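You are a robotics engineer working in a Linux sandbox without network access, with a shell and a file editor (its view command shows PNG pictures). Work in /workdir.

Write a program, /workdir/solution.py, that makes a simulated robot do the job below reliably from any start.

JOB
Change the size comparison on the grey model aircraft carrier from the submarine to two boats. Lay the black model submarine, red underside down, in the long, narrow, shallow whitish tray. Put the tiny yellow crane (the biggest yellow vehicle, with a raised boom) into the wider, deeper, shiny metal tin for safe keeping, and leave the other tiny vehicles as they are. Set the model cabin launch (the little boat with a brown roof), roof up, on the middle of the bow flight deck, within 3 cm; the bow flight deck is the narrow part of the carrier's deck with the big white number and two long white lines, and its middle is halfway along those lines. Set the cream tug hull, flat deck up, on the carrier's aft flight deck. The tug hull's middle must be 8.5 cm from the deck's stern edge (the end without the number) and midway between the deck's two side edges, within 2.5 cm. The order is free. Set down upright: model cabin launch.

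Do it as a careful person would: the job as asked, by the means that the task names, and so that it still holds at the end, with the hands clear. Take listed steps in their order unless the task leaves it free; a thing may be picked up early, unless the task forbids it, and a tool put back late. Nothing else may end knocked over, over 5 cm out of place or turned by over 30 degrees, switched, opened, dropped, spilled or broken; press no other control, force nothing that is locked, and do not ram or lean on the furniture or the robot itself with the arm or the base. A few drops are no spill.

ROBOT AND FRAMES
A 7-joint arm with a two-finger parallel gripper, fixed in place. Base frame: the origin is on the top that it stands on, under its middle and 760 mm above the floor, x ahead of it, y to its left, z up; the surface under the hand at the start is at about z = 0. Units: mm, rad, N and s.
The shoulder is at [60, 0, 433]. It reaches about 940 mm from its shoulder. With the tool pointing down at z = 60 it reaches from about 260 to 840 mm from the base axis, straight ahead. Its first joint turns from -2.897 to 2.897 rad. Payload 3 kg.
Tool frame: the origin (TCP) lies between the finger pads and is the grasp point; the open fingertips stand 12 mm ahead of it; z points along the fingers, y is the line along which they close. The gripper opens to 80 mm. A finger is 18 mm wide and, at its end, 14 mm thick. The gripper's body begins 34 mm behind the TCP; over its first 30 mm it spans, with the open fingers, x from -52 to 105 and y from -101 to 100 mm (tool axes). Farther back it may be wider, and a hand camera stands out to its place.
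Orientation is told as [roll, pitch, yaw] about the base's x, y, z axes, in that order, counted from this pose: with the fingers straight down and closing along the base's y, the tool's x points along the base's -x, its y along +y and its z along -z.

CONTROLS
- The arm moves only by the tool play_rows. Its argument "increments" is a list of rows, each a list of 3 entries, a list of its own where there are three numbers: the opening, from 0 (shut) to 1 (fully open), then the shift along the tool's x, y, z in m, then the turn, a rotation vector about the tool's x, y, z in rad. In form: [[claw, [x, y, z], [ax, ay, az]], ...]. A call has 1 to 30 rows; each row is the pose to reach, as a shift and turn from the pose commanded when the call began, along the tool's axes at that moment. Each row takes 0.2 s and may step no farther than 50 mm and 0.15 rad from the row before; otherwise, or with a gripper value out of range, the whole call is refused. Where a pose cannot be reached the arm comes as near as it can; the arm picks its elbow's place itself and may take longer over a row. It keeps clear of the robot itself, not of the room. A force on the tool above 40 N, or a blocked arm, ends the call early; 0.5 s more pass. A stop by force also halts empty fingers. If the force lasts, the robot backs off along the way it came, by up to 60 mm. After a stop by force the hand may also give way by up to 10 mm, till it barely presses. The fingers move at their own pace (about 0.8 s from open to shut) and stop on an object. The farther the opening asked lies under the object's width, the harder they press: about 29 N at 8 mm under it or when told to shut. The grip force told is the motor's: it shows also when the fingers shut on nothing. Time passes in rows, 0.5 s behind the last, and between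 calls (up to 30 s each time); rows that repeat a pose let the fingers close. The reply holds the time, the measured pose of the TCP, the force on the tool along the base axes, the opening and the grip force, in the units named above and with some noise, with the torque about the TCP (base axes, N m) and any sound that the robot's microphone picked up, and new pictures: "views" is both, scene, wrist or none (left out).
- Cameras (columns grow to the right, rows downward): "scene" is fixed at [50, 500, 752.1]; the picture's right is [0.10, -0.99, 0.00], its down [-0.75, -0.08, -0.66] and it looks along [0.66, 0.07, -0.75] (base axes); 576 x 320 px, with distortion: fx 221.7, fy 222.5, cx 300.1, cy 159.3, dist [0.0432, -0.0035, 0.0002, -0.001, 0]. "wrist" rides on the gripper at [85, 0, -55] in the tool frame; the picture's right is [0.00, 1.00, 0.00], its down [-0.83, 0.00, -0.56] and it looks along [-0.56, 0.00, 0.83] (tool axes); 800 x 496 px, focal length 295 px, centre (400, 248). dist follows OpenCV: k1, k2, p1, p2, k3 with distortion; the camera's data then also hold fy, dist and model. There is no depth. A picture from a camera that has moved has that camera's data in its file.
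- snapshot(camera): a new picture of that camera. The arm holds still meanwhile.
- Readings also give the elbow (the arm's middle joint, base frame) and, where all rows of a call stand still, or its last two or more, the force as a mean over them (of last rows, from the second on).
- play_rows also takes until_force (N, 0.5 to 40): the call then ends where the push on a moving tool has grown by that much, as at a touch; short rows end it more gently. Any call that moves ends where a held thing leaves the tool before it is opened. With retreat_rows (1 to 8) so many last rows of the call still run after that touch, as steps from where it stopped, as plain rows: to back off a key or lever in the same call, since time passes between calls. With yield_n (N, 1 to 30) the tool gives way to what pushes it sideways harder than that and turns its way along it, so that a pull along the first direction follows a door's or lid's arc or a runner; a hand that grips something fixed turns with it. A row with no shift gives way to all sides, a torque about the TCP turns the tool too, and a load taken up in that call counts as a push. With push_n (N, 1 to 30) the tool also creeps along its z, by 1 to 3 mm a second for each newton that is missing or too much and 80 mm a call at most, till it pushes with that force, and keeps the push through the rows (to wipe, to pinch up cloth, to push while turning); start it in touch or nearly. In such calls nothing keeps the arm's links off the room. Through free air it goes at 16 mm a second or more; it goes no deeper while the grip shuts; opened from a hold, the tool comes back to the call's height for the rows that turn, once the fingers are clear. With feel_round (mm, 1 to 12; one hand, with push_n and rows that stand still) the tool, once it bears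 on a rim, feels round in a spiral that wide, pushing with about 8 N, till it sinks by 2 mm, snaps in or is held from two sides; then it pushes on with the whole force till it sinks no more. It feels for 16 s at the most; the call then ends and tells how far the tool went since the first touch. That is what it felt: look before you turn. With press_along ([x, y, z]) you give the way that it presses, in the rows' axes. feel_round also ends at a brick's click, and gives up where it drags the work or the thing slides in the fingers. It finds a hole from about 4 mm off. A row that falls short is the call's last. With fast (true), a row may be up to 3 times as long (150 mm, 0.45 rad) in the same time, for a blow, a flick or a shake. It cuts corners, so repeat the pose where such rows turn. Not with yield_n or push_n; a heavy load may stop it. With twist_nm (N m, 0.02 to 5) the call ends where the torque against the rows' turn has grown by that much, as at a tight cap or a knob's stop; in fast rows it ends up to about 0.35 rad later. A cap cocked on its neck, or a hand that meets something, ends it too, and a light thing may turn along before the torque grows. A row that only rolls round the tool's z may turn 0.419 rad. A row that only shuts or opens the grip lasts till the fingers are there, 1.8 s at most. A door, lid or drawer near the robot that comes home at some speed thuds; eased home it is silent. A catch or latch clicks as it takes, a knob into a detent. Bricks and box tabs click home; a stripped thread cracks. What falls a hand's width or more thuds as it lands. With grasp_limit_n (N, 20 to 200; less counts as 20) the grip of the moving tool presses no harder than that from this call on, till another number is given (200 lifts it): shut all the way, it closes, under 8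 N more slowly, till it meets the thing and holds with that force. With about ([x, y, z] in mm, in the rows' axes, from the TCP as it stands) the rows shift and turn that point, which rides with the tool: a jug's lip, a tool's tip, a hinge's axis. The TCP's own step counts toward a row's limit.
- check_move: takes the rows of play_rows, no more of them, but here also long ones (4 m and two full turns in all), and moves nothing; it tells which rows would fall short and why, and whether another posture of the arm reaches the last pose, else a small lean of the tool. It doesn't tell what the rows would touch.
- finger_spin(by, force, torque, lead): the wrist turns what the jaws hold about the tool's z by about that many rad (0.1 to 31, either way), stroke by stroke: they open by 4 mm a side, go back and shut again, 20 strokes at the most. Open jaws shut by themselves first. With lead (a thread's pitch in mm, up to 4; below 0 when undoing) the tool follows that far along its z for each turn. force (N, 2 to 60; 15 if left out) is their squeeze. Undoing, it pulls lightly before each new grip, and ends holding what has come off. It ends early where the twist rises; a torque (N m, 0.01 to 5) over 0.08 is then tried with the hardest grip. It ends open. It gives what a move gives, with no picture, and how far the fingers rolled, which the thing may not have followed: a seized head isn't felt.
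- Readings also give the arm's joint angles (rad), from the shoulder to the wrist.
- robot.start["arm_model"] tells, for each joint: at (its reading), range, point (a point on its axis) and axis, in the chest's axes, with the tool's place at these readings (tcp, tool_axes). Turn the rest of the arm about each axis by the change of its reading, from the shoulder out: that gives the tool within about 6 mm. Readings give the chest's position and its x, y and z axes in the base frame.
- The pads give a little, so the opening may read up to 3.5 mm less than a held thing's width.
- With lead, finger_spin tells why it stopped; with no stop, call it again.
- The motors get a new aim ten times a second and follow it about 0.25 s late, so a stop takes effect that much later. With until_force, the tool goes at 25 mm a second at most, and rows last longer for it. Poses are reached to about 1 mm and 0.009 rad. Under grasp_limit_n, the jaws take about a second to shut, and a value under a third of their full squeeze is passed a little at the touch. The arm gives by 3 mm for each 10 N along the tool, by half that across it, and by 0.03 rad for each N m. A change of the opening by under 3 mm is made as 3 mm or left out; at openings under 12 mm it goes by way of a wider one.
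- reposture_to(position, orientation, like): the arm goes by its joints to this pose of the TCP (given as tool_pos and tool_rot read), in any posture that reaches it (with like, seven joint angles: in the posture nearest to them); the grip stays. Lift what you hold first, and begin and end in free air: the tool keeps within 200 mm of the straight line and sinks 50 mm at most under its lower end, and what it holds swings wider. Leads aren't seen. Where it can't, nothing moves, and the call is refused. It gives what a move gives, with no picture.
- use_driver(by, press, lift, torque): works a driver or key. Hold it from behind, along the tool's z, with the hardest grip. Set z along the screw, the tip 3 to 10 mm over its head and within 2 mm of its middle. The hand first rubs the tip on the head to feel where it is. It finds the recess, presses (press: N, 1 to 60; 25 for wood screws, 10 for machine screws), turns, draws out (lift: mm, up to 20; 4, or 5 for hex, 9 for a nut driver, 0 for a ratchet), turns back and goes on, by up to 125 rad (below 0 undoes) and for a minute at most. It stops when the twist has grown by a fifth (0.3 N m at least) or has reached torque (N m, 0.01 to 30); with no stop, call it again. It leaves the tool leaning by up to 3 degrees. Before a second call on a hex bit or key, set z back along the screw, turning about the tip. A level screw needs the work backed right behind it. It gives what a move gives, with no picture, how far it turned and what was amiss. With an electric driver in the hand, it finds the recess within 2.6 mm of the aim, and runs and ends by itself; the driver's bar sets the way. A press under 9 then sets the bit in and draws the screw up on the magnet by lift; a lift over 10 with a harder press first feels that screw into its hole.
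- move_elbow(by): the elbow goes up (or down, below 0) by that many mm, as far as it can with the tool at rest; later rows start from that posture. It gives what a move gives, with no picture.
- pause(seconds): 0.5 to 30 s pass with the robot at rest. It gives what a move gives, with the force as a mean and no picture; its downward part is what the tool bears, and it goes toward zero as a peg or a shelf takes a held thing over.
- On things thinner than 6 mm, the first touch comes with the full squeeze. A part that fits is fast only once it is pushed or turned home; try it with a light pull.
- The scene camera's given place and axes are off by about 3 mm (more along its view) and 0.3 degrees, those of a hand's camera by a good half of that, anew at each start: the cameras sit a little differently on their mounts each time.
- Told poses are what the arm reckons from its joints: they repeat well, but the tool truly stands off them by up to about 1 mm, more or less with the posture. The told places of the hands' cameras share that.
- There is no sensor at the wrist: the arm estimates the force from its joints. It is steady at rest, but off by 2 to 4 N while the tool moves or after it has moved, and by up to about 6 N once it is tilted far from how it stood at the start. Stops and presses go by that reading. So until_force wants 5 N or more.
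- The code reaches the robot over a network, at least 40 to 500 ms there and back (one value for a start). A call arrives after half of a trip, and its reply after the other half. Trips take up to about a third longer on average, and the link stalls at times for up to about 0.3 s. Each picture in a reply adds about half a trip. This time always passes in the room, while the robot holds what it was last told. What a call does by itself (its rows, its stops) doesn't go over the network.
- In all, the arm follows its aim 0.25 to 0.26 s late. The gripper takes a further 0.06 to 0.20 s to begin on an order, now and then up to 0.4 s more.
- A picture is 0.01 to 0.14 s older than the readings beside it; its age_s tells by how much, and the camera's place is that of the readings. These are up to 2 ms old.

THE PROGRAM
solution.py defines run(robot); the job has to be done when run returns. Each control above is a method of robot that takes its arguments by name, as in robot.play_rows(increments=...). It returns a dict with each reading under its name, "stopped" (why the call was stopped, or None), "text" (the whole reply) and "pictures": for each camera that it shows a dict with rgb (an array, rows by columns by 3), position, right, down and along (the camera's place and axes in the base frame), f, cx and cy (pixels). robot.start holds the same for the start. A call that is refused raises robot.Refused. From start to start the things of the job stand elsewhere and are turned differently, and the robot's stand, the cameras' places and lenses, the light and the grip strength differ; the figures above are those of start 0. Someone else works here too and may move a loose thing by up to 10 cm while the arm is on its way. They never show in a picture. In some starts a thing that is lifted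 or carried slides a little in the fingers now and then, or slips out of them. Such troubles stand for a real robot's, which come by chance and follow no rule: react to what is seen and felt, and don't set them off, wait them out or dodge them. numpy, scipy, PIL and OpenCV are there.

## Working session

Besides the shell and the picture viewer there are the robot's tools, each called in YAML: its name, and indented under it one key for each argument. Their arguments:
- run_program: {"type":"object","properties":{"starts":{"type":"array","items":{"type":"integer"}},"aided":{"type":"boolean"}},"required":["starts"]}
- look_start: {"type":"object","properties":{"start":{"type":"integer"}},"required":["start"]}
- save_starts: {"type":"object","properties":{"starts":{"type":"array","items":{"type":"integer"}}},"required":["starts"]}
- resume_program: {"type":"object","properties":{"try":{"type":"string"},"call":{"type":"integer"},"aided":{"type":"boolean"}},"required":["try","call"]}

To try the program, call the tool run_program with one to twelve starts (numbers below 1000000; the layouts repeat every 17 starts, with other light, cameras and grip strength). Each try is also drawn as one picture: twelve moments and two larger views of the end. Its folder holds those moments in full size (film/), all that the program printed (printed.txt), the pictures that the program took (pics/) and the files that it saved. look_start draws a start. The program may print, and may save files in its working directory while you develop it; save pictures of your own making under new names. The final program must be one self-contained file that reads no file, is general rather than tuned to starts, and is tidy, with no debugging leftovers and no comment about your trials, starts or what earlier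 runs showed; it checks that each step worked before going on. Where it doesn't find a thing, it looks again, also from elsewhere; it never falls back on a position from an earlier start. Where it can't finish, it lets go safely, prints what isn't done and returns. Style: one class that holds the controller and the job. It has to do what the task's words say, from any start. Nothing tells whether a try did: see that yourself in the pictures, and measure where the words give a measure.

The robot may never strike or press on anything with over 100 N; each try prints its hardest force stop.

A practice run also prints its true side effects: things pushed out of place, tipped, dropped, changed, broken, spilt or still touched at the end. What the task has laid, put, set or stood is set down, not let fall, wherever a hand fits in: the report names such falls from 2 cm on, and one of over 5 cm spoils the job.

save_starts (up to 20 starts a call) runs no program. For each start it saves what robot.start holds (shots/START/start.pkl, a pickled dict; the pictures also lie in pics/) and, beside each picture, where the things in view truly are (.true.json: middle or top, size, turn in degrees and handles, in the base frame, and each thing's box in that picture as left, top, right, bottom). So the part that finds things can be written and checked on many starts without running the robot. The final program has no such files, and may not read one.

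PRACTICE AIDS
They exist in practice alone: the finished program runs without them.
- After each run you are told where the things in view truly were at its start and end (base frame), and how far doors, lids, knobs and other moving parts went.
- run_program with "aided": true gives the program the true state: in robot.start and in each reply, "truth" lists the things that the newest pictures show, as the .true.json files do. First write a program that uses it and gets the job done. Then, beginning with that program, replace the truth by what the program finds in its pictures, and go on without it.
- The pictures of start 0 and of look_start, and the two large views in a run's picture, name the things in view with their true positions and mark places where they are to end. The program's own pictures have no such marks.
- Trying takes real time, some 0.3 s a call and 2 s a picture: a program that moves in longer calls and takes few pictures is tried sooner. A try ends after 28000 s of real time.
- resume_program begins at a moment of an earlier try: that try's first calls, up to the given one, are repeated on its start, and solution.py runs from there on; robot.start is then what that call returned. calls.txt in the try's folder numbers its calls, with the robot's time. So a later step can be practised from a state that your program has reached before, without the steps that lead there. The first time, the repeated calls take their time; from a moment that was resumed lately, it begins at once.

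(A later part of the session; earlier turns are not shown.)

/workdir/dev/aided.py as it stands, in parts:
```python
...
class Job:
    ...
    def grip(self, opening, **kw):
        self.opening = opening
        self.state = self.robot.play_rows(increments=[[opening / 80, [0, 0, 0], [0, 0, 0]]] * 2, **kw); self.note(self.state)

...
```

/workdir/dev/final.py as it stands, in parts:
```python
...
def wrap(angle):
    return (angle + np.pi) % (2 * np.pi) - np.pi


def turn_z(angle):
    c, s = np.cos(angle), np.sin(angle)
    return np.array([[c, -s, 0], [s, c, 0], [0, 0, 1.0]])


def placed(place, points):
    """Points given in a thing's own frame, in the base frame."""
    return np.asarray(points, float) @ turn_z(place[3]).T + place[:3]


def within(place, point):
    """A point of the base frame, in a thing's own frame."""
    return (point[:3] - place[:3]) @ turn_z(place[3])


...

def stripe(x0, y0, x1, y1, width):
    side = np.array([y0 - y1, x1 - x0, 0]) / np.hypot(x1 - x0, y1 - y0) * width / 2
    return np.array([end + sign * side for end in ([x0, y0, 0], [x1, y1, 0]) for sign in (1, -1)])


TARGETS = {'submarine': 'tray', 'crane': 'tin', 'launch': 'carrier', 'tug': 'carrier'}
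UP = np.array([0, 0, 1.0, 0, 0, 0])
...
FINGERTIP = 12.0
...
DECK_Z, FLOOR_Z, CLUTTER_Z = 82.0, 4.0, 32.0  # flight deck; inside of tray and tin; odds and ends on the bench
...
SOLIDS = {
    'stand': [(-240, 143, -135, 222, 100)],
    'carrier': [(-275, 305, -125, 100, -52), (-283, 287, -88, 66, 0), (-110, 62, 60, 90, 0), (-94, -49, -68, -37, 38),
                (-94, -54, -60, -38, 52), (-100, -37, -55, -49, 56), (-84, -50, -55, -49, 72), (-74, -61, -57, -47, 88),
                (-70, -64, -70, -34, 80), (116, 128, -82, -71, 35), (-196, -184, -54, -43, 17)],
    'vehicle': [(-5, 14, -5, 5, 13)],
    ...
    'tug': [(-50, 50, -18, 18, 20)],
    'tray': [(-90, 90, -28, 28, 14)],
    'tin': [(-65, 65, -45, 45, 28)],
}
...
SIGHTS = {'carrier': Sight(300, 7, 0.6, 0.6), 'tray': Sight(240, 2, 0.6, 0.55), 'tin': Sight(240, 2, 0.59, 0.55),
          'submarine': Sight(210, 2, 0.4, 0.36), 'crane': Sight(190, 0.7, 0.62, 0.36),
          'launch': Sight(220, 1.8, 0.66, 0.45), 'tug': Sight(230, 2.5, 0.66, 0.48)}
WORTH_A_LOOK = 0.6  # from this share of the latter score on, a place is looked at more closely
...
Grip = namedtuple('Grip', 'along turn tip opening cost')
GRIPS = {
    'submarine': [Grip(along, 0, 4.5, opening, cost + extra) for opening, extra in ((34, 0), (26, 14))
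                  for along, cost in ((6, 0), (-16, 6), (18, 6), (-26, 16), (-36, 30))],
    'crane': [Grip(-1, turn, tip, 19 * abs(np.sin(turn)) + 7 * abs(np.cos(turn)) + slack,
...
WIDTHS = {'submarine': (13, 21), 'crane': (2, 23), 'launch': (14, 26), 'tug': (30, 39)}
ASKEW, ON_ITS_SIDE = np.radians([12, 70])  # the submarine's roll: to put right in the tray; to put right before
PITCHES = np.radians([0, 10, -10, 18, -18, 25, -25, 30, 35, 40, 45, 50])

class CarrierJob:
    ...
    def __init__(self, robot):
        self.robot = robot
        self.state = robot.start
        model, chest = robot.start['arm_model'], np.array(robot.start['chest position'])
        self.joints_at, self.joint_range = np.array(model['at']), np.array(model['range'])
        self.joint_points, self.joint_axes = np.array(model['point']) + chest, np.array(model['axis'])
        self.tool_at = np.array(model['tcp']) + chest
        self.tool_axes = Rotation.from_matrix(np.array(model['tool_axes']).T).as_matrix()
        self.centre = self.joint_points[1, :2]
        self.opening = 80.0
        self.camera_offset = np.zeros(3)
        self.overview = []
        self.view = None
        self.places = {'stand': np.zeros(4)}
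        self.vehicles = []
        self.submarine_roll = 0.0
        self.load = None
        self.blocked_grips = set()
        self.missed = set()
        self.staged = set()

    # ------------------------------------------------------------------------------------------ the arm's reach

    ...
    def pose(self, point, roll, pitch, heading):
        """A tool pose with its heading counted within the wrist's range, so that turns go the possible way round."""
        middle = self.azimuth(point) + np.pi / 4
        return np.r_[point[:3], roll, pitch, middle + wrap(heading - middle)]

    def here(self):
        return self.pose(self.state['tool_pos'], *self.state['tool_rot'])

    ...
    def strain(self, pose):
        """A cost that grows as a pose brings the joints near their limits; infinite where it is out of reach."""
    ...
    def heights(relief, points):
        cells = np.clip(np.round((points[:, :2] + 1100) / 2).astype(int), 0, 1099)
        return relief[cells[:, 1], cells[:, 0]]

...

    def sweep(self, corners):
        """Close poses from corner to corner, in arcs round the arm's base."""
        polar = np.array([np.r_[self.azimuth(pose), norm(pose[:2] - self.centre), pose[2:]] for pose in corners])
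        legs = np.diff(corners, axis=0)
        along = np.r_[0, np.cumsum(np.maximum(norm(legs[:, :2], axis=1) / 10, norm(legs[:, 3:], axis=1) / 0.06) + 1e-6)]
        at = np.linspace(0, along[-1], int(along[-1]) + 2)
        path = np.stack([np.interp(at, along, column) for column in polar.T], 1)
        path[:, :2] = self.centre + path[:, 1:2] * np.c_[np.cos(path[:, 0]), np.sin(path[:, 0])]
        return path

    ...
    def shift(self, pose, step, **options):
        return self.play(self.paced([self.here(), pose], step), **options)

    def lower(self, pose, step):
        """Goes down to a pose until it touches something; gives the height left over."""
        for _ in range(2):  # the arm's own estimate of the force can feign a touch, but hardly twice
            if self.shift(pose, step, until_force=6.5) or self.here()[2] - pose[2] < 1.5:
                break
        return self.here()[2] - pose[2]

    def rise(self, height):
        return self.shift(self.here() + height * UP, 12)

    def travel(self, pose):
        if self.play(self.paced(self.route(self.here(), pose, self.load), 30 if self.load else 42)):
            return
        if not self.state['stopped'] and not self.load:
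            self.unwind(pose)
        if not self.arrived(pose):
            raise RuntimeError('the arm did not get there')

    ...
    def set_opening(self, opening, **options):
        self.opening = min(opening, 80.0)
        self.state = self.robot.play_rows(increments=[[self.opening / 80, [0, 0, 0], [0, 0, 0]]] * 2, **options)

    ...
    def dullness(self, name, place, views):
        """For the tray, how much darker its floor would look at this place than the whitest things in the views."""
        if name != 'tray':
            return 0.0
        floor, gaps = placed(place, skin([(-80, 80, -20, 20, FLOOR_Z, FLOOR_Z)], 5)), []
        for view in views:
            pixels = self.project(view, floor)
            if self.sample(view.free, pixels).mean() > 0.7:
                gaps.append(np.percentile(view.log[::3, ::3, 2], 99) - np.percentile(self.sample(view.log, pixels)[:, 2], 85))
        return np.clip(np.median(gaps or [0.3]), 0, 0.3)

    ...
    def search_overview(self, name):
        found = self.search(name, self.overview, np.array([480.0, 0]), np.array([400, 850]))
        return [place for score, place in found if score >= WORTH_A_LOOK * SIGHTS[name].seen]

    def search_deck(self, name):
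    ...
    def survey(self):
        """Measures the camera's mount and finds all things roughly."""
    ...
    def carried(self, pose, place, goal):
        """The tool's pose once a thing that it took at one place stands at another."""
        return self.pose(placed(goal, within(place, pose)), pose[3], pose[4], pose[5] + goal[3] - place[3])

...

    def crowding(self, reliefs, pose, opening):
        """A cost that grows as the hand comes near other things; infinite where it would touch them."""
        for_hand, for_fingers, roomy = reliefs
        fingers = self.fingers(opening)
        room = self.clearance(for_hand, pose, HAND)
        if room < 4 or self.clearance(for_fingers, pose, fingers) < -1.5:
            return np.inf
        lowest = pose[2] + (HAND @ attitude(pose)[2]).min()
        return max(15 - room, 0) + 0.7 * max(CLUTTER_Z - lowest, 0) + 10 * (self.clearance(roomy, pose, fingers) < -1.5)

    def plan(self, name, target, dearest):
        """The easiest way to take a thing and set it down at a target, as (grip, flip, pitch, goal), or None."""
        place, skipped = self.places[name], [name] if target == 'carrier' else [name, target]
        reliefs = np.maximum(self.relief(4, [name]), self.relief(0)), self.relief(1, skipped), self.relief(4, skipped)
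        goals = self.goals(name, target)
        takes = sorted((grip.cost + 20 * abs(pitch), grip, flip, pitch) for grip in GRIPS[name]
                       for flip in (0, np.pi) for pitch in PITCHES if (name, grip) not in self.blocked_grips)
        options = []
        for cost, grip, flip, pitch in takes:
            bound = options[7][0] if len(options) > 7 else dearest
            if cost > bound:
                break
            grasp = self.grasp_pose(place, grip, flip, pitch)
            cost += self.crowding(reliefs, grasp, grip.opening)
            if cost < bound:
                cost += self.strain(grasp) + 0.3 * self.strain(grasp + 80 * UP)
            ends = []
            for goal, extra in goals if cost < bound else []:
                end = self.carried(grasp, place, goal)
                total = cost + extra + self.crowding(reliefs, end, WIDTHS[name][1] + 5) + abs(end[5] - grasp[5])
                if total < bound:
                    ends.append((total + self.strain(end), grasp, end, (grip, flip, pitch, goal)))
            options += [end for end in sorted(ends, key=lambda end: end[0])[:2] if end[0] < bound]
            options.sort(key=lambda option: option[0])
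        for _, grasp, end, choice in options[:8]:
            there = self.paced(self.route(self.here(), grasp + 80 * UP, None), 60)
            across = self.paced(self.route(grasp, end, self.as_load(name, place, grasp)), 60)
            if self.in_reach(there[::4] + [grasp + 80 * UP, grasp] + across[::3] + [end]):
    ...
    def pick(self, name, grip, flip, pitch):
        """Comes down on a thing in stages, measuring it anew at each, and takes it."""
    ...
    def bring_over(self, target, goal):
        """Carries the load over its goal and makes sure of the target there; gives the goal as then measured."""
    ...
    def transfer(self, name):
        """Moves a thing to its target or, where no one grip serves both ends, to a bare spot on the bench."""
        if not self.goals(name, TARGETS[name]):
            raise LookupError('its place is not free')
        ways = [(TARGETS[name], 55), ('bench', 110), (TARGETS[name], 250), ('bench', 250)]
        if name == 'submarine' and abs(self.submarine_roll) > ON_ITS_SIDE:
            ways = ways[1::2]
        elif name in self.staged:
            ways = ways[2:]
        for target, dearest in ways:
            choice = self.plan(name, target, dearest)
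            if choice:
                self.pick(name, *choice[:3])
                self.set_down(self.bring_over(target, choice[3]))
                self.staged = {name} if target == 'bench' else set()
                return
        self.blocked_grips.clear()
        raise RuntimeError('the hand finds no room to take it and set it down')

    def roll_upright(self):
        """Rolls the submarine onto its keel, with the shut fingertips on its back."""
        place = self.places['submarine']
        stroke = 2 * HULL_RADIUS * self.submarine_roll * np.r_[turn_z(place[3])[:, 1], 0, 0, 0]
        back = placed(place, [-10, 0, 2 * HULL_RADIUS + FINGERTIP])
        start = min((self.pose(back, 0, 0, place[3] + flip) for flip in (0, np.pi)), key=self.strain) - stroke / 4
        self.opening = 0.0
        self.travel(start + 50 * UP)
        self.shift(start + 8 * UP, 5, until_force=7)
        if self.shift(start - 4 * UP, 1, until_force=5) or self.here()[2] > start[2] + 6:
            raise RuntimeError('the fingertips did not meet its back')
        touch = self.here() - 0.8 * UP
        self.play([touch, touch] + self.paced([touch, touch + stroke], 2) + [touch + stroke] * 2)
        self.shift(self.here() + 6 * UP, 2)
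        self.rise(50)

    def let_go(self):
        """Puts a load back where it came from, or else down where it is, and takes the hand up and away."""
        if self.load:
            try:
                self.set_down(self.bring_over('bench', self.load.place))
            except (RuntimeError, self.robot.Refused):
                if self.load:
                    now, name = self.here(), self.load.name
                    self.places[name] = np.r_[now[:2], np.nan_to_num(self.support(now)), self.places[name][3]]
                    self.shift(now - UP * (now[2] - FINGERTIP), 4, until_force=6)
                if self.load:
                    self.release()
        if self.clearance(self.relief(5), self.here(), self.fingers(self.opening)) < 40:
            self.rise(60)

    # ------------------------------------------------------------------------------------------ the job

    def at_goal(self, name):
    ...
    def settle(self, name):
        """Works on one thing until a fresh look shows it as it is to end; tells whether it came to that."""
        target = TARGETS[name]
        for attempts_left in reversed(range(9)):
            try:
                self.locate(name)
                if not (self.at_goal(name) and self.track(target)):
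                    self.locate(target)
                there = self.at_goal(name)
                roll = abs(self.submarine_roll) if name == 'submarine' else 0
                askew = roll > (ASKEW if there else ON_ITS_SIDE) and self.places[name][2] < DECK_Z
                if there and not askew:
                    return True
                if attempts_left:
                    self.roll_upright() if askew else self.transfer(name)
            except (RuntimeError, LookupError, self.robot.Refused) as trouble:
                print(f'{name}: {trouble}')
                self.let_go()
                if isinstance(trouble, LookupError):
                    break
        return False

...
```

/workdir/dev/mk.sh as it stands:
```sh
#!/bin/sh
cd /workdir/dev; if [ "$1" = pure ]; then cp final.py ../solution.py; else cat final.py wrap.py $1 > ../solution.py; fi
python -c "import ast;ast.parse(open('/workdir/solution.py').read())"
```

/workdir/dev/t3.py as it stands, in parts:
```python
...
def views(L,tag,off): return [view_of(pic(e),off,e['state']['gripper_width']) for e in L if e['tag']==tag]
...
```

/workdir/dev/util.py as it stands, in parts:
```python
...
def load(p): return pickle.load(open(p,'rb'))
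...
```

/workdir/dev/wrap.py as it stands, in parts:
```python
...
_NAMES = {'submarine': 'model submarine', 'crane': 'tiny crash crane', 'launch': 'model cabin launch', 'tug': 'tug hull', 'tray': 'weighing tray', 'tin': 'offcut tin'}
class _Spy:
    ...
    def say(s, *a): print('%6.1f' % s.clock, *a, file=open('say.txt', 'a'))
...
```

```bash
cd /workdir/runs; grep -B4 -A3 'slipped' 0{07,08,09,10,11,12,14,16,17}_*/say.txt | grep -v 'search#.*carrier' | cut -c1-230 | head -70
```

```text
011_start50/say.txt-  50.5 track#9 submarine True 0.69 d 0.3 err [-1.  -0.1  0. ] 0° tilt 0
011_start50/say.txt-  53.2 track#10 submarine True 0.68 d 0.3 err [-0.7 -0.1  0. ] 0° tilt 0
011_start50/say.txt-  59.9 track#11 tray True 0.90 d 0.4 err [1.  0.2 0. ] -179° tilt None
011_start50/say.txt-  62.7    STOP stopped in row 5: the held thing left the tool; the commanded pose is  [305.2, 261.2, 43.1] [-0.5, -1.0, 1.9] 6.2 None
011_start50/say.txt:  62.7 LET_GO RuntimeError('it slipped out of the fingers') None
011_start50/say.txt-  64.7    TRUTH moved model submarine [288.0, 255.0, 17.0] -87.0 -> [302.0, 255.0, 20.0] -85.0 26
011_start50/say.txt-  66.8 search#12 submarine 1 0.55 [305.28 253.91   4.     1.66] err [-1.4 -3.2  4. ] 0° tilt 26 rival [] cpu 2.1
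011_start50/say.txt-  66.8    roll -36
--
012_start13/say.txt-  51.2 track#9 submarine True 0.72 d 0.3 err [-0.8  1.6  0. ] 0° tilt 0
012_start13/say.txt-  54.4    check lower left 0.1
012_start13/say.txt-  54.4 track#10 submarine True 0.72 d 0.4 err [-0.8  1.2  0. ] 0° tilt 0
012_start13/say.txt-  60.8    STOP stopped in row 12: the held thing left the tool; the commanded pose is [341.1, -100.6, 72.9] [0.0, -1.4, 1.1] 0.0 None
012_start13/say.txt:  60.8 LET_GO RuntimeError('it slipped out of the fingers') None
012_start13/say.txt-  62.9    TRUTH moved model submarine [380.0, -149.0, 16.0] -134.0 -> [385.0, -154.0, 17.0] -134.0 9
012_start13/say.txt-  65.4 search#11 submarine 1 0.76 [ 385.92 -155.48    0.      0.81] err [-0.4 -1.7  2. ] 0° tilt 9 rival ['0.02', '0.00'] cpu 1.9
012_start13/say.txt-  69.0 search#12 submarine 1 0.77 [ 384.96 -155.26    0.      0.81] err [-0.9 -0.8  2. ] 0° tilt 9 rival ['0.15', '0.00'] cpu 2.1
--
014_start55/say.txt-  57.5 track#9 submarine True 0.74 d 0.2 err [-1.9  0.1  0. ] 0° tilt 0
014_start55/say.txt-  61.5 track#10 submarine True 0.70 d 0.5 err [-1.3  0.1  0. ] 0° tilt 0
014_start55/say.txt-  69.9 track#11 tray True 0.96 d 1.0 err [0.8 0.4 0. ] -179° tilt None
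014_start55/say.txt-  74.9    STOP stopped in row 1: the held thing left the tool; the commanded pose is  [304.5, 203.7, 43.2] [0.2, 0.1, -0.2] 0.0 None
014_start55/say.txt:  74.9 LET_GO RuntimeError('it slipped out of the fingers') None
014_start55/say.txt-  80.0 search#12 submarine 1 0.77 [302.13 199.37   4.     0.97] err [-1.3 -1.   0. ] 0° tilt 1 rival ['0.15', '0.00'] cpu 2.1
014_start55/say.txt-  80.0    roll 0
014_start55/say.txt-  80.0 track#12 tray True 0.94 d 0.9 err [1.7 0.7 0. ] 179° tilt None
--
017_start76/say.txt-  52.9 track#8 submarine True 0.75 d 0.6 err [-0.7  0.3  0. ] 0° tilt 0
017_start76/say.txt-  56.6 track#9 submarine True 0.72 d 0.1 err [-0.6  0.3  0. ] 0° tilt 0
017_start76/say.txt-  60.2 track#10 submarine True 0.72 d 0.3 err [-0.4  0.4  0. ] 0° tilt 0
017_start76/say.txt-  68.5    STOP stopped in row 12: the held thing left the tool; the commanded pose is [403.9, -48.1, 71.5] [0.3, 0.9, 0.7] 1.3 None
017_start76/say.txt:  68.5 LET_GO RuntimeError('it slipped out of the fingers') None
017_start76/say.txt-  73.4 search#11 submarine 1 0.71 [402.3  -60.59   4.     1.05] err [-0.5  1.7  2. ] 0° tilt 13 rival ['0.07', '0.00'] cpu 2.3
017_start76/say.txt-  73.4    roll 12
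017_start76/say.txt-  73.4 track#11 tray True 0.95 d 0.2 err [-0.7  0.1  0. ] 0° tilt None
--
017_start77/say.txt-  68.5 track#12 submarine True 0.73 d 0.5 err [ 0.3 -0.7  2. ] 0° tilt 10
017_start77/say.txt-  71.7 track#13 submarine True 0.69 d 0.4 err [ 0.2 -0.3  2. ] 0° tilt 10
017_start77/say.txt-  74.6 track#14 submarine True 0.63 d 0.3 err [-0.1 -0.5  2. ] 0° tilt 10
017_start77/say.txt-  82.3    STOP stopped in row 14: the held thing left the tool; the commanded pose is [271.5, 297.7, 71.5] [1.2, 2.8, 0.6] 0.0 None
017_start77/say.txt:  82.3 LET_GO RuntimeError('it slipped out of the fingers') None
017_start77/say.txt-  86.5 search#15 submarine 1 0.50 [320.26 302.5    0.     1.78] err [ 0.1  7.9 11. ] 0° tilt 110 rival ['0.27', '0.16'] cpu 2.7
017_start77/say.txt-  90.8 search#16 submarine 1 0.68 [320.31 301.17   0.     1.78] err [-1.2  8.1 11. ] 0° tilt 110 rival ['0.30'] cpu 2.6
017_start77/say.txt-  90.8    roll 119grep: 009_*/say.txt: No such file or directory
```

```bash
cd /workdir/runs; cat 017_start77/say.txt | cut -c1-200 | sed -n 8,75p; cat 012_start13/say.txt | cut -c1-200 | sed -n 14,50p
```

```text
  31.1    roll 0
  31.1 search#5 crane 1 0.95 [623.64 439.54  82.     1.94] err [ 1.1 -1.3  0. ] -5° tilt 0 rival ['0.44', '0.26'] cpu 0.6
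  31.1    vehicles [[32.0, -3.0], [38.0, 13.0], [66.0, 9.0]] crane [-18.  12.   0.]
  39.0 search#6 submarine 1 0.76 [618.47 265.29  82.     1.63] err [0.3 0.5 0. ] 0° tilt 0 rival ['0.11', '0.08'] cpu 3.1
  39.0    roll 0
  46.1 search#7 tray 1 0.86 [264.2  286.27   0.     1.58] err [ 0.7 -0.8  0. ] -179° tilt None rival ['0.52', '0.44'] cpu 0.5
  46.1 plan submarine tray 55 (array([ 6. ,  0. ,  4.5, 34. ,  0. ]), 0, 0, array([264.2, 286.3,   4. ,   1.6])) cpu 0.2
  49.9    TRUTH moved model submarine [619.0, 265.0, 99.0] -87.0 -> [628.0, 319.0, 99.0] -87.0 10
  49.9 track#8 submarine False 0.00 d 3.6 err [-49.6  11.6   2. ] 0° tilt 10
  49.9 LET_GO RuntimeError('it does not show where it was') None
  52.6 search#9 submarine 1 0.77 [628.91 319.6   82.     1.62] err [ 0.6 -0.9  2. ] 0° tilt 10 rival ['0.02', '0.00'] cpu 3.4
  57.6 search#10 submarine 1 0.77 [628.95 319.74  82.     1.62] err [ 0.7 -1.   2. ] 0° tilt 10 rival ['0.21', '0.01'] cpu 3.5
  57.6    roll -9
  64.3 search#11 tray 1 0.87 [264.18 286.26   0.     1.58] err [ 0.7 -0.8  0. ] -179° tilt None rival ['0.69', '0.52'] cpu 0.5
  64.3 plan submarine tray 55 (array([ 6. ,  0. ,  4.5, 34. ,  0. ]), 0, 0, array([264.2, 286.3,   4. ,   1.6])) cpu 0.2
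  68.5 track#12 submarine True 0.73 d 0.5 err [ 0.3 -0.7  2. ] 0° tilt 10
  71.7 track#13 submarine True 0.69 d 0.4 err [ 0.2 -0.3  2. ] 0° tilt 10
  74.6 track#14 submarine True 0.63 d 0.3 err [-0.1 -0.5  2. ] 0° tilt 10
  82.3    STOP stopped in row 14: the held thing left the tool; the commanded pose is [271.5, 297.7, 71.5] [1.2, 2.8, 0.6] 0.0 None
  82.3 LET_GO RuntimeError('it slipped out of the fingers') None
  86.5 search#15 submarine 1 0.50 [320.26 302.5    0.     1.78] err [ 0.1  7.9 11. ] 0° tilt 110 rival ['0.27', '0.16'] cpu 2.7
  90.8 search#16 submarine 1 0.68 [320.31 301.17   0.     1.78] err [-1.2  8.1 11. ] 0° tilt 110 rival ['0.30'] cpu 2.6
  90.8    roll 119
  95.2 search#17 tray 1 0.88 [264.53 286.09   0.     1.58] err [ 0.9 -0.5  0. ] -179° tilt None rival ['0.70', '0.51'] cpu 0.6
  95.2 ROLL_UPRIGHT
 103.7    STOP stopped in row 9: the force on the tool changed by as much as was aske [331.6, 293.8, 31.6] [-0.6, -0.5, 1.3] 0.0 None
 109.1    TRUTH moved model submarine [328.0, 304.0, 7.0] -78.0 -> [317.0, 301.0, 15.0] -80.0 50
 114.8 search#18 submarine 1 0.61 [310.23 299.     0.     1.74] err [-0.8  7.   6. ] 0° tilt 50 rival ['0.19', '0.03'] cpu 2.5
 114.8    roll 66
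 119.2 search#19 tray 1 0.89 [264.28 285.94   0.     1.58] err [ 1.1 -0.7  0. ] -179° tilt None rival ['0.69', '0.52'] cpu 0.6
 119.2 plan submarine tray 55 (array([ 6. ,  0. ,  4.5, 34. ,  0. ]), 0, 0, array([264.3, 285.9,   4. ,   1.6])) cpu 0.4
 122.7 track#20 submarine True 0.62 d 0.3 err [-0.5  7.1  6. ] 0° tilt 50
 125.9 track#21 submarine True 0.61 d 0.3 err [-0.5  7.4  6. ] 0° tilt 50
 128.6    STOP stopped in row 8: the force on the tool changed by as much as was aske [308.8, 305.6, 25.7] [-0.6, 1.5, 1.6] 35.2 None
 129.9    STOP stopped in row 3: the force on the tool changed by as much as was aske [308.9, 305.7, 25.7] [-0.9, 0.4, 3.8] 35.2 None
 129.9 LET_GO RuntimeError('something is in the way of the hand') None
 134.2 search#22 submarine 1 0.61 [310.22 299.84   0.     1.74] err [0.  6.9 6. ] 0° tilt 50 rival ['0.23', '0.01'] cpu 2.4
 134.2    roll 63
 138.4 search#23 tray 1 0.90 [264.46 286.11   0.     1.58] err [ 0.9 -0.5  0. ] -179° tilt None rival ['0.52', '0.44'] cpu 0.6
 138.4 plan submarine tray 55 (array([-16. ,   0. ,   4.5,  34. ,   6. ]), 0, 0, array([264.5, 286.1,   4. ,   1.6])) cpu 0.5
 142.0 track#24 submarine True 0.58 d 0.4 err [-0.2  7.1  6. ] 0° tilt 50
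 145.2 track#25 submarine True 0.60 d 0.2 err [-0.1  7.2  6. ] 0° tilt 50
 148.0    STOP stopped in row 9: the force on the tool changed by as much as was aske [313.1, 283.4, 25.6] [0.4, 1.7, 3.5] 33.6 None
 149.3    STOP stopped in row 3: the force on the tool changed by as much as was aske [313.0, 283.4, 25.6] [-0.8, 1.4, 4.1] 33.6 None
 149.3 LET_GO RuntimeError('something is in the way of the hand') None
 153.6 search#26 submarine 1 0.62 [310.27 298.88   0.     1.74] err [-0.9  7.   6. ] 0° tilt 50 rival ['0.06', '0.02'] cpu 2.6
 153.6    roll 63
 158.0 search#27 tray 1 0.89 [264.47 286.23   0.     1.58] err [ 0.8 -0.5  0. ] -179° tilt None rival ['0.70', '0.51'] cpu 0.6
 158.0 plan submarine tray 55 (array([ 6. ,  0. ,  4.5, 26. , 14. ]), 0, 0, array([264.5, 286.2,   4. ,   1.6])) cpu 0.4
 161.4 track#28 submarine True 0.62 d 0.9 err [-0.   7.3  6. ] 0° tilt 50
 164.7 track#29 submarine True 0.60 d 0.5 err [-0.6  7.3  6. ] 0° tilt 50
 167.5    STOP stopped in row 9: the force on the tool changed by as much as was aske [308.9, 305.7, 25.7] [0.8, -1.1, 2.5] 26.2 None
 168.8    STOP stopped in row 3: the force on the tool changed by as much as was aske [309.0, 305.7, 25.7] [-0.4, 0.8, 3.3] 26.2 None
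 168.8 LET_GO RuntimeError('something is in the way of the hand') None
 173.1 search#30 submarine 1 0.62 [310.22 299.84   0.     1.74] err [0.  6.9 6. ] 0° tilt 50 rival ['0.24', '0.03'] cpu 2.5
 173.1    roll 66
 177.3 search#31 tray 1 0.89 [264.46 285.77   0.     1.58] err [ 1.2 -0.5  0. ] -179° tilt None rival ['0.52', '0.44'] cpu 0.5
 177.3 plan submarine tray 55 (array([18. ,  0. ,  4.5, 34. ,  6. ]), 0, 0, array([264.5, 285.8,   4. ,   1.6])) cpu 0.4
 180.8 track#32 submarine True 0.62 d 0.6 err [-0.5  6.7  6. ] 0° tilt 50
 184.1 track#33 submarine True 0.64 d 0.4 err [-0.5  7.1  6. ] 0° tilt 50
 187.1    STOP stopped in row 9: the force on the tool changed by as much as was aske [307.7, 317.3, 25.6] [-0.4, 2.2, 3.3] 33.9 None
 188.3    STOP stopped in row 3: the force on the tool changed by as much as was aske [307.0, 316.7, 25.5] [-0.3, 1.4, 2.6] 33.9 None
 188.3 LET_GO RuntimeError('something is in the way of the hand') None
 192.6 search#34 submarine 1 0.63 [310.49 298.84   0.     1.74] err [-1.   6.8  6. ] 0° tilt 50 rival ['0.07'] cpu 2.3
 192.6    roll 63
 196.7 search#35 tray 1 0.88 [263.5  285.56   0.     1.58] err [ 1.4 -0.5  0. ] -179° tilt None rival ['0.69', '0.52'] cpu 0.5
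 196.7 plan submarine tray 55 (array([-26. ,   0. ,   4.5,  34. ,  16. ]), 0, 0, array([263.5, 285.6,   4. ,   1.6])) cpu 0.4
 200.1 track#36 submarine True 0.58 d 0.2 err [-1.   6.9  6. ] 0° tilt 50
  43.9 plan submarine tray 55 (array([ 6. ,  0. ,  4.5, 34. ,  0. ]), 0, 0, array([326.9, -99.2,   4. ,   0.9])) cpu 0.4
  48.0 track#8 submarine True 0.71 d 0.3 err [-0.9  1.4  0. ] 0° tilt 0
  51.2    check lower left 0.3
  51.2 track#9 submarine True 0.72 d 0.3 err [-0.8  1.6  0. ] 0° tilt 0
  54.4    check lower left 0.1
  54.4 track#10 submarine True 0.72 d 0.4 err [-0.8  1.2  0. ] 0° tilt 0
  60.8    STOP stopped in row 12: the held thing left the tool; the commanded pose is [341.1, -100.6, 72.9] [0.0, -1.4, 1.1] 0.0 None
  60.8 LET_GO RuntimeError('it slipped out of the fingers') None
  62.9    TRUTH moved model submarine [380.0, -149.0, 16.0] -134.0 -> [385.0, -154.0, 17.0] -134.0 9
  65.4 search#11 submarine 1 0.76 [ 385.92 -155.48    0.      0.81] err [-0.4 -1.7  2. ] 0° tilt 9 rival ['0.02', '0.00'] cpu 1.9
  69.0 search#12 submarine 1 0.77 [ 384.96 -155.26    0.      0.81] err [-0.9 -0.8  2. ] 0° tilt 9 rival ['0.15', '0.00'] cpu 2.1
  69.0    roll -9
  73.2 search#13 tray 1 0.77 [327.6  -99.39   0.     0.86] err [-0.6  0.   0. ] 0° tilt None rival ['0.47', '0.37'] cpu 0.4
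  73.2 plan submarine tray 55 (array([ 6. ,  0. ,  4.5, 34. ,  0. ]), 0, 0, array([327.6, -99.4,   4. ,   0.9])) cpu 0.4
  76.9 track#14 submarine True 0.74 d 0.8 err [-0.7 -0.1  2. ] 0° tilt 9
  80.2    check lower left -0.8
  80.2 track#15 submarine True 0.77 d 0.3 err [-0.5 -0.4  2. ] 0° tilt 9
  83.2    check lower left 0.7
  83.2 track#16 submarine True 0.72 d 0.1 err [-0.4 -0.4  2. ] 0° tilt 9
  88.6 track#17 tray True 0.95 d 0.9 err [-0.4  0.9  0. ] 0° tilt None
  90.0    TRUTH offset 2.0
  95.4    STOP stopped in row 14: the force on the tool changed by as much as was ask [328.7, -93.1, 25.6] [1.3, -0.7, 4.6] 17.2 None
  96.8    STOP stopped in row 4: the force on the tool changed by as much as was aske [328.8, -93.0, 25.4] [1.9, -1.6, 4.1] 17.2 None
  96.8    check lower left 4.1
 100.2    STOP stopped in row 6: the force on the tool changed by as much as was aske [328.0, -92.3, 25.9] [1.7, 0.4, 3.8] 17.2 None
 101.7    STOP stopped in row 4: the force on the tool changed by as much as was aske [327.8, -92.8, 25.7] [1.6, 0.8, 5.2] 17.2 None
 101.7    check lower left 4.4
 105.3    STOP stopped in row 6: the force on the tool changed by as much as was aske [330.7, -94.2, 23.8] [-0.2, -0.1, 3.2] 17.2 None
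 106.7    STOP stopped in row 3: the force on the tool changed by as much as was aske [329.7, -94.3, 23.9] [0.5, 1.1, 4.9] 17.2 None
 106.7    check lower left 2.6
 109.5    check lower left 1.1
 109.5 release [328.6 -92.9  25.7   0.    0.    0.9] w 17.2 F [1.1, 0.8, 3.8]
 120.3 search#18 submarine 1 0.63 [324.31 -97.71   4.     0.87] err [-1.5  2.3  3. ] 0° tilt 14 rival ['0.00', '0.00'] cpu 1.9
 120.3    roll 14
 120.3 track#18 tray False 0.37 d 2.4 err [-0.8 -1.6  0. ] 2° tilt None
 123.8 search#19 tray 1 0.75 [322.88 -97.04   0.     0.85] err [-0.8  0.8  0. ] 0° tilt None rival ['0.50', '0.46'] cpu 0.4
 123.8 ROLL_UPRIGHT
```

```bash
cd /workdir/dev; python - <<'E'
s=open('final.py').read()
def rep(a,b):
    global s
    assert s.count(a)==1,(s.count(a),a); s=s.replace(a,b)
rep('''def stripe(x0''','''def open_box(x, y, wall, top):
    """The floor and four walls of a tray or a tin, as solids."""
    return [(-x, x, -y, y, FLOOR_Z), (-x, x, -y, wall - y, top), (-x, x, y - wall, y, top),
            (-x, wall - x, -y, y, top), (x - wall, x, -y, y, top)]


def stripe(x0''')
rep("""    'tray': [(-90, 90, -28, 28, 14)],
    'tin': [(-65, 65, -45, 45, 28)],""","""    'tray': open_box(90, 28, 4, 14),
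    'tin': open_box(65, 45, 4, 28),""")
rep("""    'submarine': [Grip(along, 0, 4.5, opening, cost + extra) for opening, extra in ((34, 0), (26, 14))
""","""    'submarine': [Grip(along, 0, tip, opening, cost + extra)
                  for tip, opening, extra in ((4.5, 34, 0), (4.5, 26, 14), (7.5, 34, 36))
""")
rep("""        if name != 'tray':
            return 0.0
        floor, gaps""","""        if name != 'tray' or len(views) == 1:
            return 0.0
        floor, gaps""")
rep('''        """For the tray, how much darker its floor would look at this place than the whitest things in the views."""''',
'''        """For the tray, how much darker its floor would look at this place than the whitest things of an overview."""''')
rep("""        return [place for score, place in found if score >= WORTH_A_LOOK * SIGHTS[name].seen]
""","""        found = [place for score, place in found if score >= WORTH_A_LOOK * SIGHTS[name].seen]
        return [place for i, place in enumerate(found) if all(norm(place[:2] - better[:2]) > 40 for better in found[:i])]
""")
rep('''    def sweep(self, corners):''','''    def perch(self, name):
        """The height at which a thing's middle rests, given that it may lie across a wall of the tray or the tin."""
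        relief, place = self.relief(0, set(self.places) - {'tray', 'tin'}), self.places[name]
        aft, fore = (np.linspace(0.02, 0.8, 40) * end for end in SOLIDS[name][0][:2])
        aft_z, fore_z = (self.heights(relief, placed(place, np.outer(along, [1, 0, 0]))) for along in (aft, fore))
        return max(place[2], np.max((np.outer(aft_z, fore) - np.outer(aft, fore_z)) / (fore - aft[:, None])))

    def sweep(self, corners):''')
rep("""        place, skipped = self.places[name], [name] if target == 'carrier' else [name, target]
        reliefs = np.maximum(self.relief(4, [name]), self.relief(0)), self.relief(1, skipped), self.relief(4, skipped)
        goals = self.goals(name, target)
""","""        place, goals = self.places[name], self.goals(name, target)
        at_start = self.reliefs([name])
        at_end = at_start[:1] + self.reliefs([name, target])[1:] if target == 'tray' else at_start  # a tight fit
""")
rep("cost += self.crowding(reliefs, grasp, grip.opening)","cost += self.crowding(at_start, grasp, grip.opening)")
rep("self.crowding(reliefs, end, WIDTHS","self.crowding(at_end, end, WIDTHS")
rep('''    def crowding(self, reliefs, pose, opening):''','''    def reliefs(self, without):
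        """Height maps for the hand's body, for the fingers, and for the fingers with room to spare."""
        return np.maximum(self.relief(4, without), self.relief(0)), self.relief(1, without), self.relief(4, without)

    def crowding(self, reliefs, pose, opening):''')
rep("""        self.staged = set()

""","""        self.pushed = set()
        self.staged = None

""")
rep("""        ways = [(TARGETS[name], 55),""","""        if self.places[name][2] < DECK_Z:
            self.places[name][2] = self.perch(name)
        ways = [(TARGETS[name], 55),""")
rep("elif name in self.staged:","elif name == self.staged:")
rep("""                self.pick(name, *choice[:3])
                self.set_down(self.bring_over(target, choice[3]))
                self.staged = {name} if target == 'bench' else set()
                return
        self.blocked_grips.clear()
        raise RuntimeError('the hand finds no room to take it and set it down')
""","""                self.pick(name, *choice[:3])
                self.staged = None
                self.set_down(self.bring_over(target, choice[3]))
                self.staged = name if target == 'bench' else None
                return
        self.blocked_grips.clear()
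        self.make_room(name)

    def make_room(self, name):
        \"\"\"Pushes the tray or the tin from inside, once and a little, away from a thing that lies close beside it.\"\"\"
        near = []
        for holder in {'tray', 'tin'} & set(self.places) - self.pushed:
            half, off = np.array(SOLIDS[holder][0][1:4:2]), within(self.places[holder], self.places[name])[:2]
            side = np.argmax(np.abs(off) - half)
            if -4 < abs(off[side]) - half[side] < 45 and self.places[name][2] < DECK_Z:
                near.append((abs(off[side]) - half[side], holder, side, -np.sign(off[side])))
        if not near:
            raise RuntimeError('the hand finds no room to take it and set it down')
        _, holder, side, sign = min(near)
        self.locate(holder)
        place, reliefs, options = self.places[holder], self.reliefs([holder]), []
        away = sign * turn_z(place[3])[:, side]
        for quarter in range(4):
            finger = 9 if quarter % 2 == side else 14
            inside = place[:3] + away * (SOLIDS[holder][0][1 + 2 * side] - 9 - finger) + [0, 0, FLOOR_Z + 3 + FINGERTIP]
            ends = [self.pose(inside + away * way, 0, 0, place[3] + quarter * np.pi / 2) for way in (0, 5 + ROOM)]
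            options.append((sum(self.crowding(reliefs, end, 0) + self.strain(end) for end in ends), *ends))
        cost, start, end = min(options, key=lambda option: option[0])
        self.pushed.add(holder)
        if cost == np.inf:
            raise RuntimeError(f'the hand has no room in the {holder}')
        self.opening = 0.0
        self.travel(start + 60 * UP)
        if self.lower(start, 4) > 3:
            raise RuntimeError(f'the fingers do not get into the {holder}')
        self.shift(end, 3, until_force=12)
        self.shift(self.here() - np.r_[4 * away, 0, 0, 0], 4)
        self.rise(60)
        self.locate(holder)
""")
rep("""PITCHES =""","""ROOM = 24.0  # beside a thing, for a finger
PITCHES =""")
rep("""                askew = roll > (ASKEW if there else ON_ITS_SIDE) and self.places[name][2] < DECK_Z
""","""                askew = roll > ASKEW if there else roll > ON_ITS_SIDE and name == self.staged
""")
open('final.py','w').write(s)
E
cat > x_near.py <<'E'

class _X(_Dev):
    dropped = False
    def set_down(s, goal):
        if s.load.name == 'submarine' and not s.dropped:
            s.dropped = True; rng = np.random.default_rng(int(_tm.time() * 1000) % 100000)
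            off = [rng.uniform(-30, 30), rng.choice([-1, 1]) * rng.uniform(*_SIDE), 0]; turn = rng.uniform(-1, 1) * _TURN
            g = np.r_[placed(goal, off), goal[3] + turn]
            s.travel(s.carried(s.load.grasp, s.load.place, g) + _H * UP)
            s.robot.say('   TRUTH DROP', np.round(off), round(np.degrees(turn)))
            s.set_opening(s.state['gripper_width'] + 5); s.set_opening(s.opening); s.set_opening(0)
        return super().set_down(goal)
    def locate(s, name):
        try: super().locate(name)
        finally:
            if s.dropped and name == 'submarine':
                t = s.robot.truth[_NAMES[name]]; s.robot.say('   TRUTH now', within(s.places['tray'], np.array(t['centre'], float)).round(), round(np.degrees(wrap(2 * (np.radians(t['yaw']) - s.places['tray'][3])) / 2)), 'z', t['foot_top_z'], 'tilt', t.get('tilt'))
    def make_room(s, name):
        s.robot.say('MAKE_ROOM'); super().make_room(name)
    def perch(s, name):
        r = super().perch(name); s.robot.say('   TRUTH perch %.1f' % r); return r
    def run(s):
        s.survey(); s.robot.say('   TRUTH RESULT', s.settle('submarine'))
_SIDE, _TURN, _H = (18, 42), 0.35, 50
def run(robot):
    np.set_printoptions(suppress=True, linewidth=200)
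    spy = _Spy(robot); spy.job = _X(spy); spy.job.run()
E
./mk.sh x_near.py; cat summ.py
```

```text
import sys,glob,re,os
from collections import defaultdict
S=defaultdict(list)
for d in sorted(sum([glob.glob('/workdir/runs/%s_*'%a) for a in sys.argv[1:]],[])):
    if not os.path.exists(d+'/say.txt'): continue
    L=open(d+'/say.txt').read().splitlines(); print('==',d[14:],L[-1][:6])
    for l in L:
        m=re.match(r'\s*\S+ search#\d+ (\w+) (\d+) (\S+) \[.*?\] (?:err \[\s*(\S+)\s+(\S+)\s+(\S+)\s*\] (\S+)° tilt \S+)?\s*rival (\[.*?\])',l)
        t=re.match(r'\s*\S+ track#\d+ (\w+) (\w+) (\S+) d (\S+)',l)
        if m:
            bad=m[4] and (abs(float(m[4]))>8 or abs(float(m[5]))>4); riv=[float(x) for x in eval(m[8])]
            k=(m[1],'survey' if m[2]!='1' else 'close')
            if bad: print('  BAD',l[:170])
            else: S[k].append((float(m[3]),riv[0] if riv else 0))
        elif t:
            if t[2]=='False': print('  ',l[:150])
            else: S[t[1],'track'].append((float(t[3]),0))
        elif re.search('STOP|LET_GO|ROLL_UP|UNWIND|REPOS|SOUND|check|TRUTH|none|bench|None cpu',l): print('  ',l[:170].replace('stopped in row','row').replace('the force on the tool changed by as much as was ask','touch'))
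        elif re.search(r' roll -?\d\d',l): print('  ',l)
for k in sorted(S): print(k,'min',sorted(a for a,b in S[k])[:3],'rival',sorted(b for a,b in S[k])[-2:] if k[1]!='track' else '')
```

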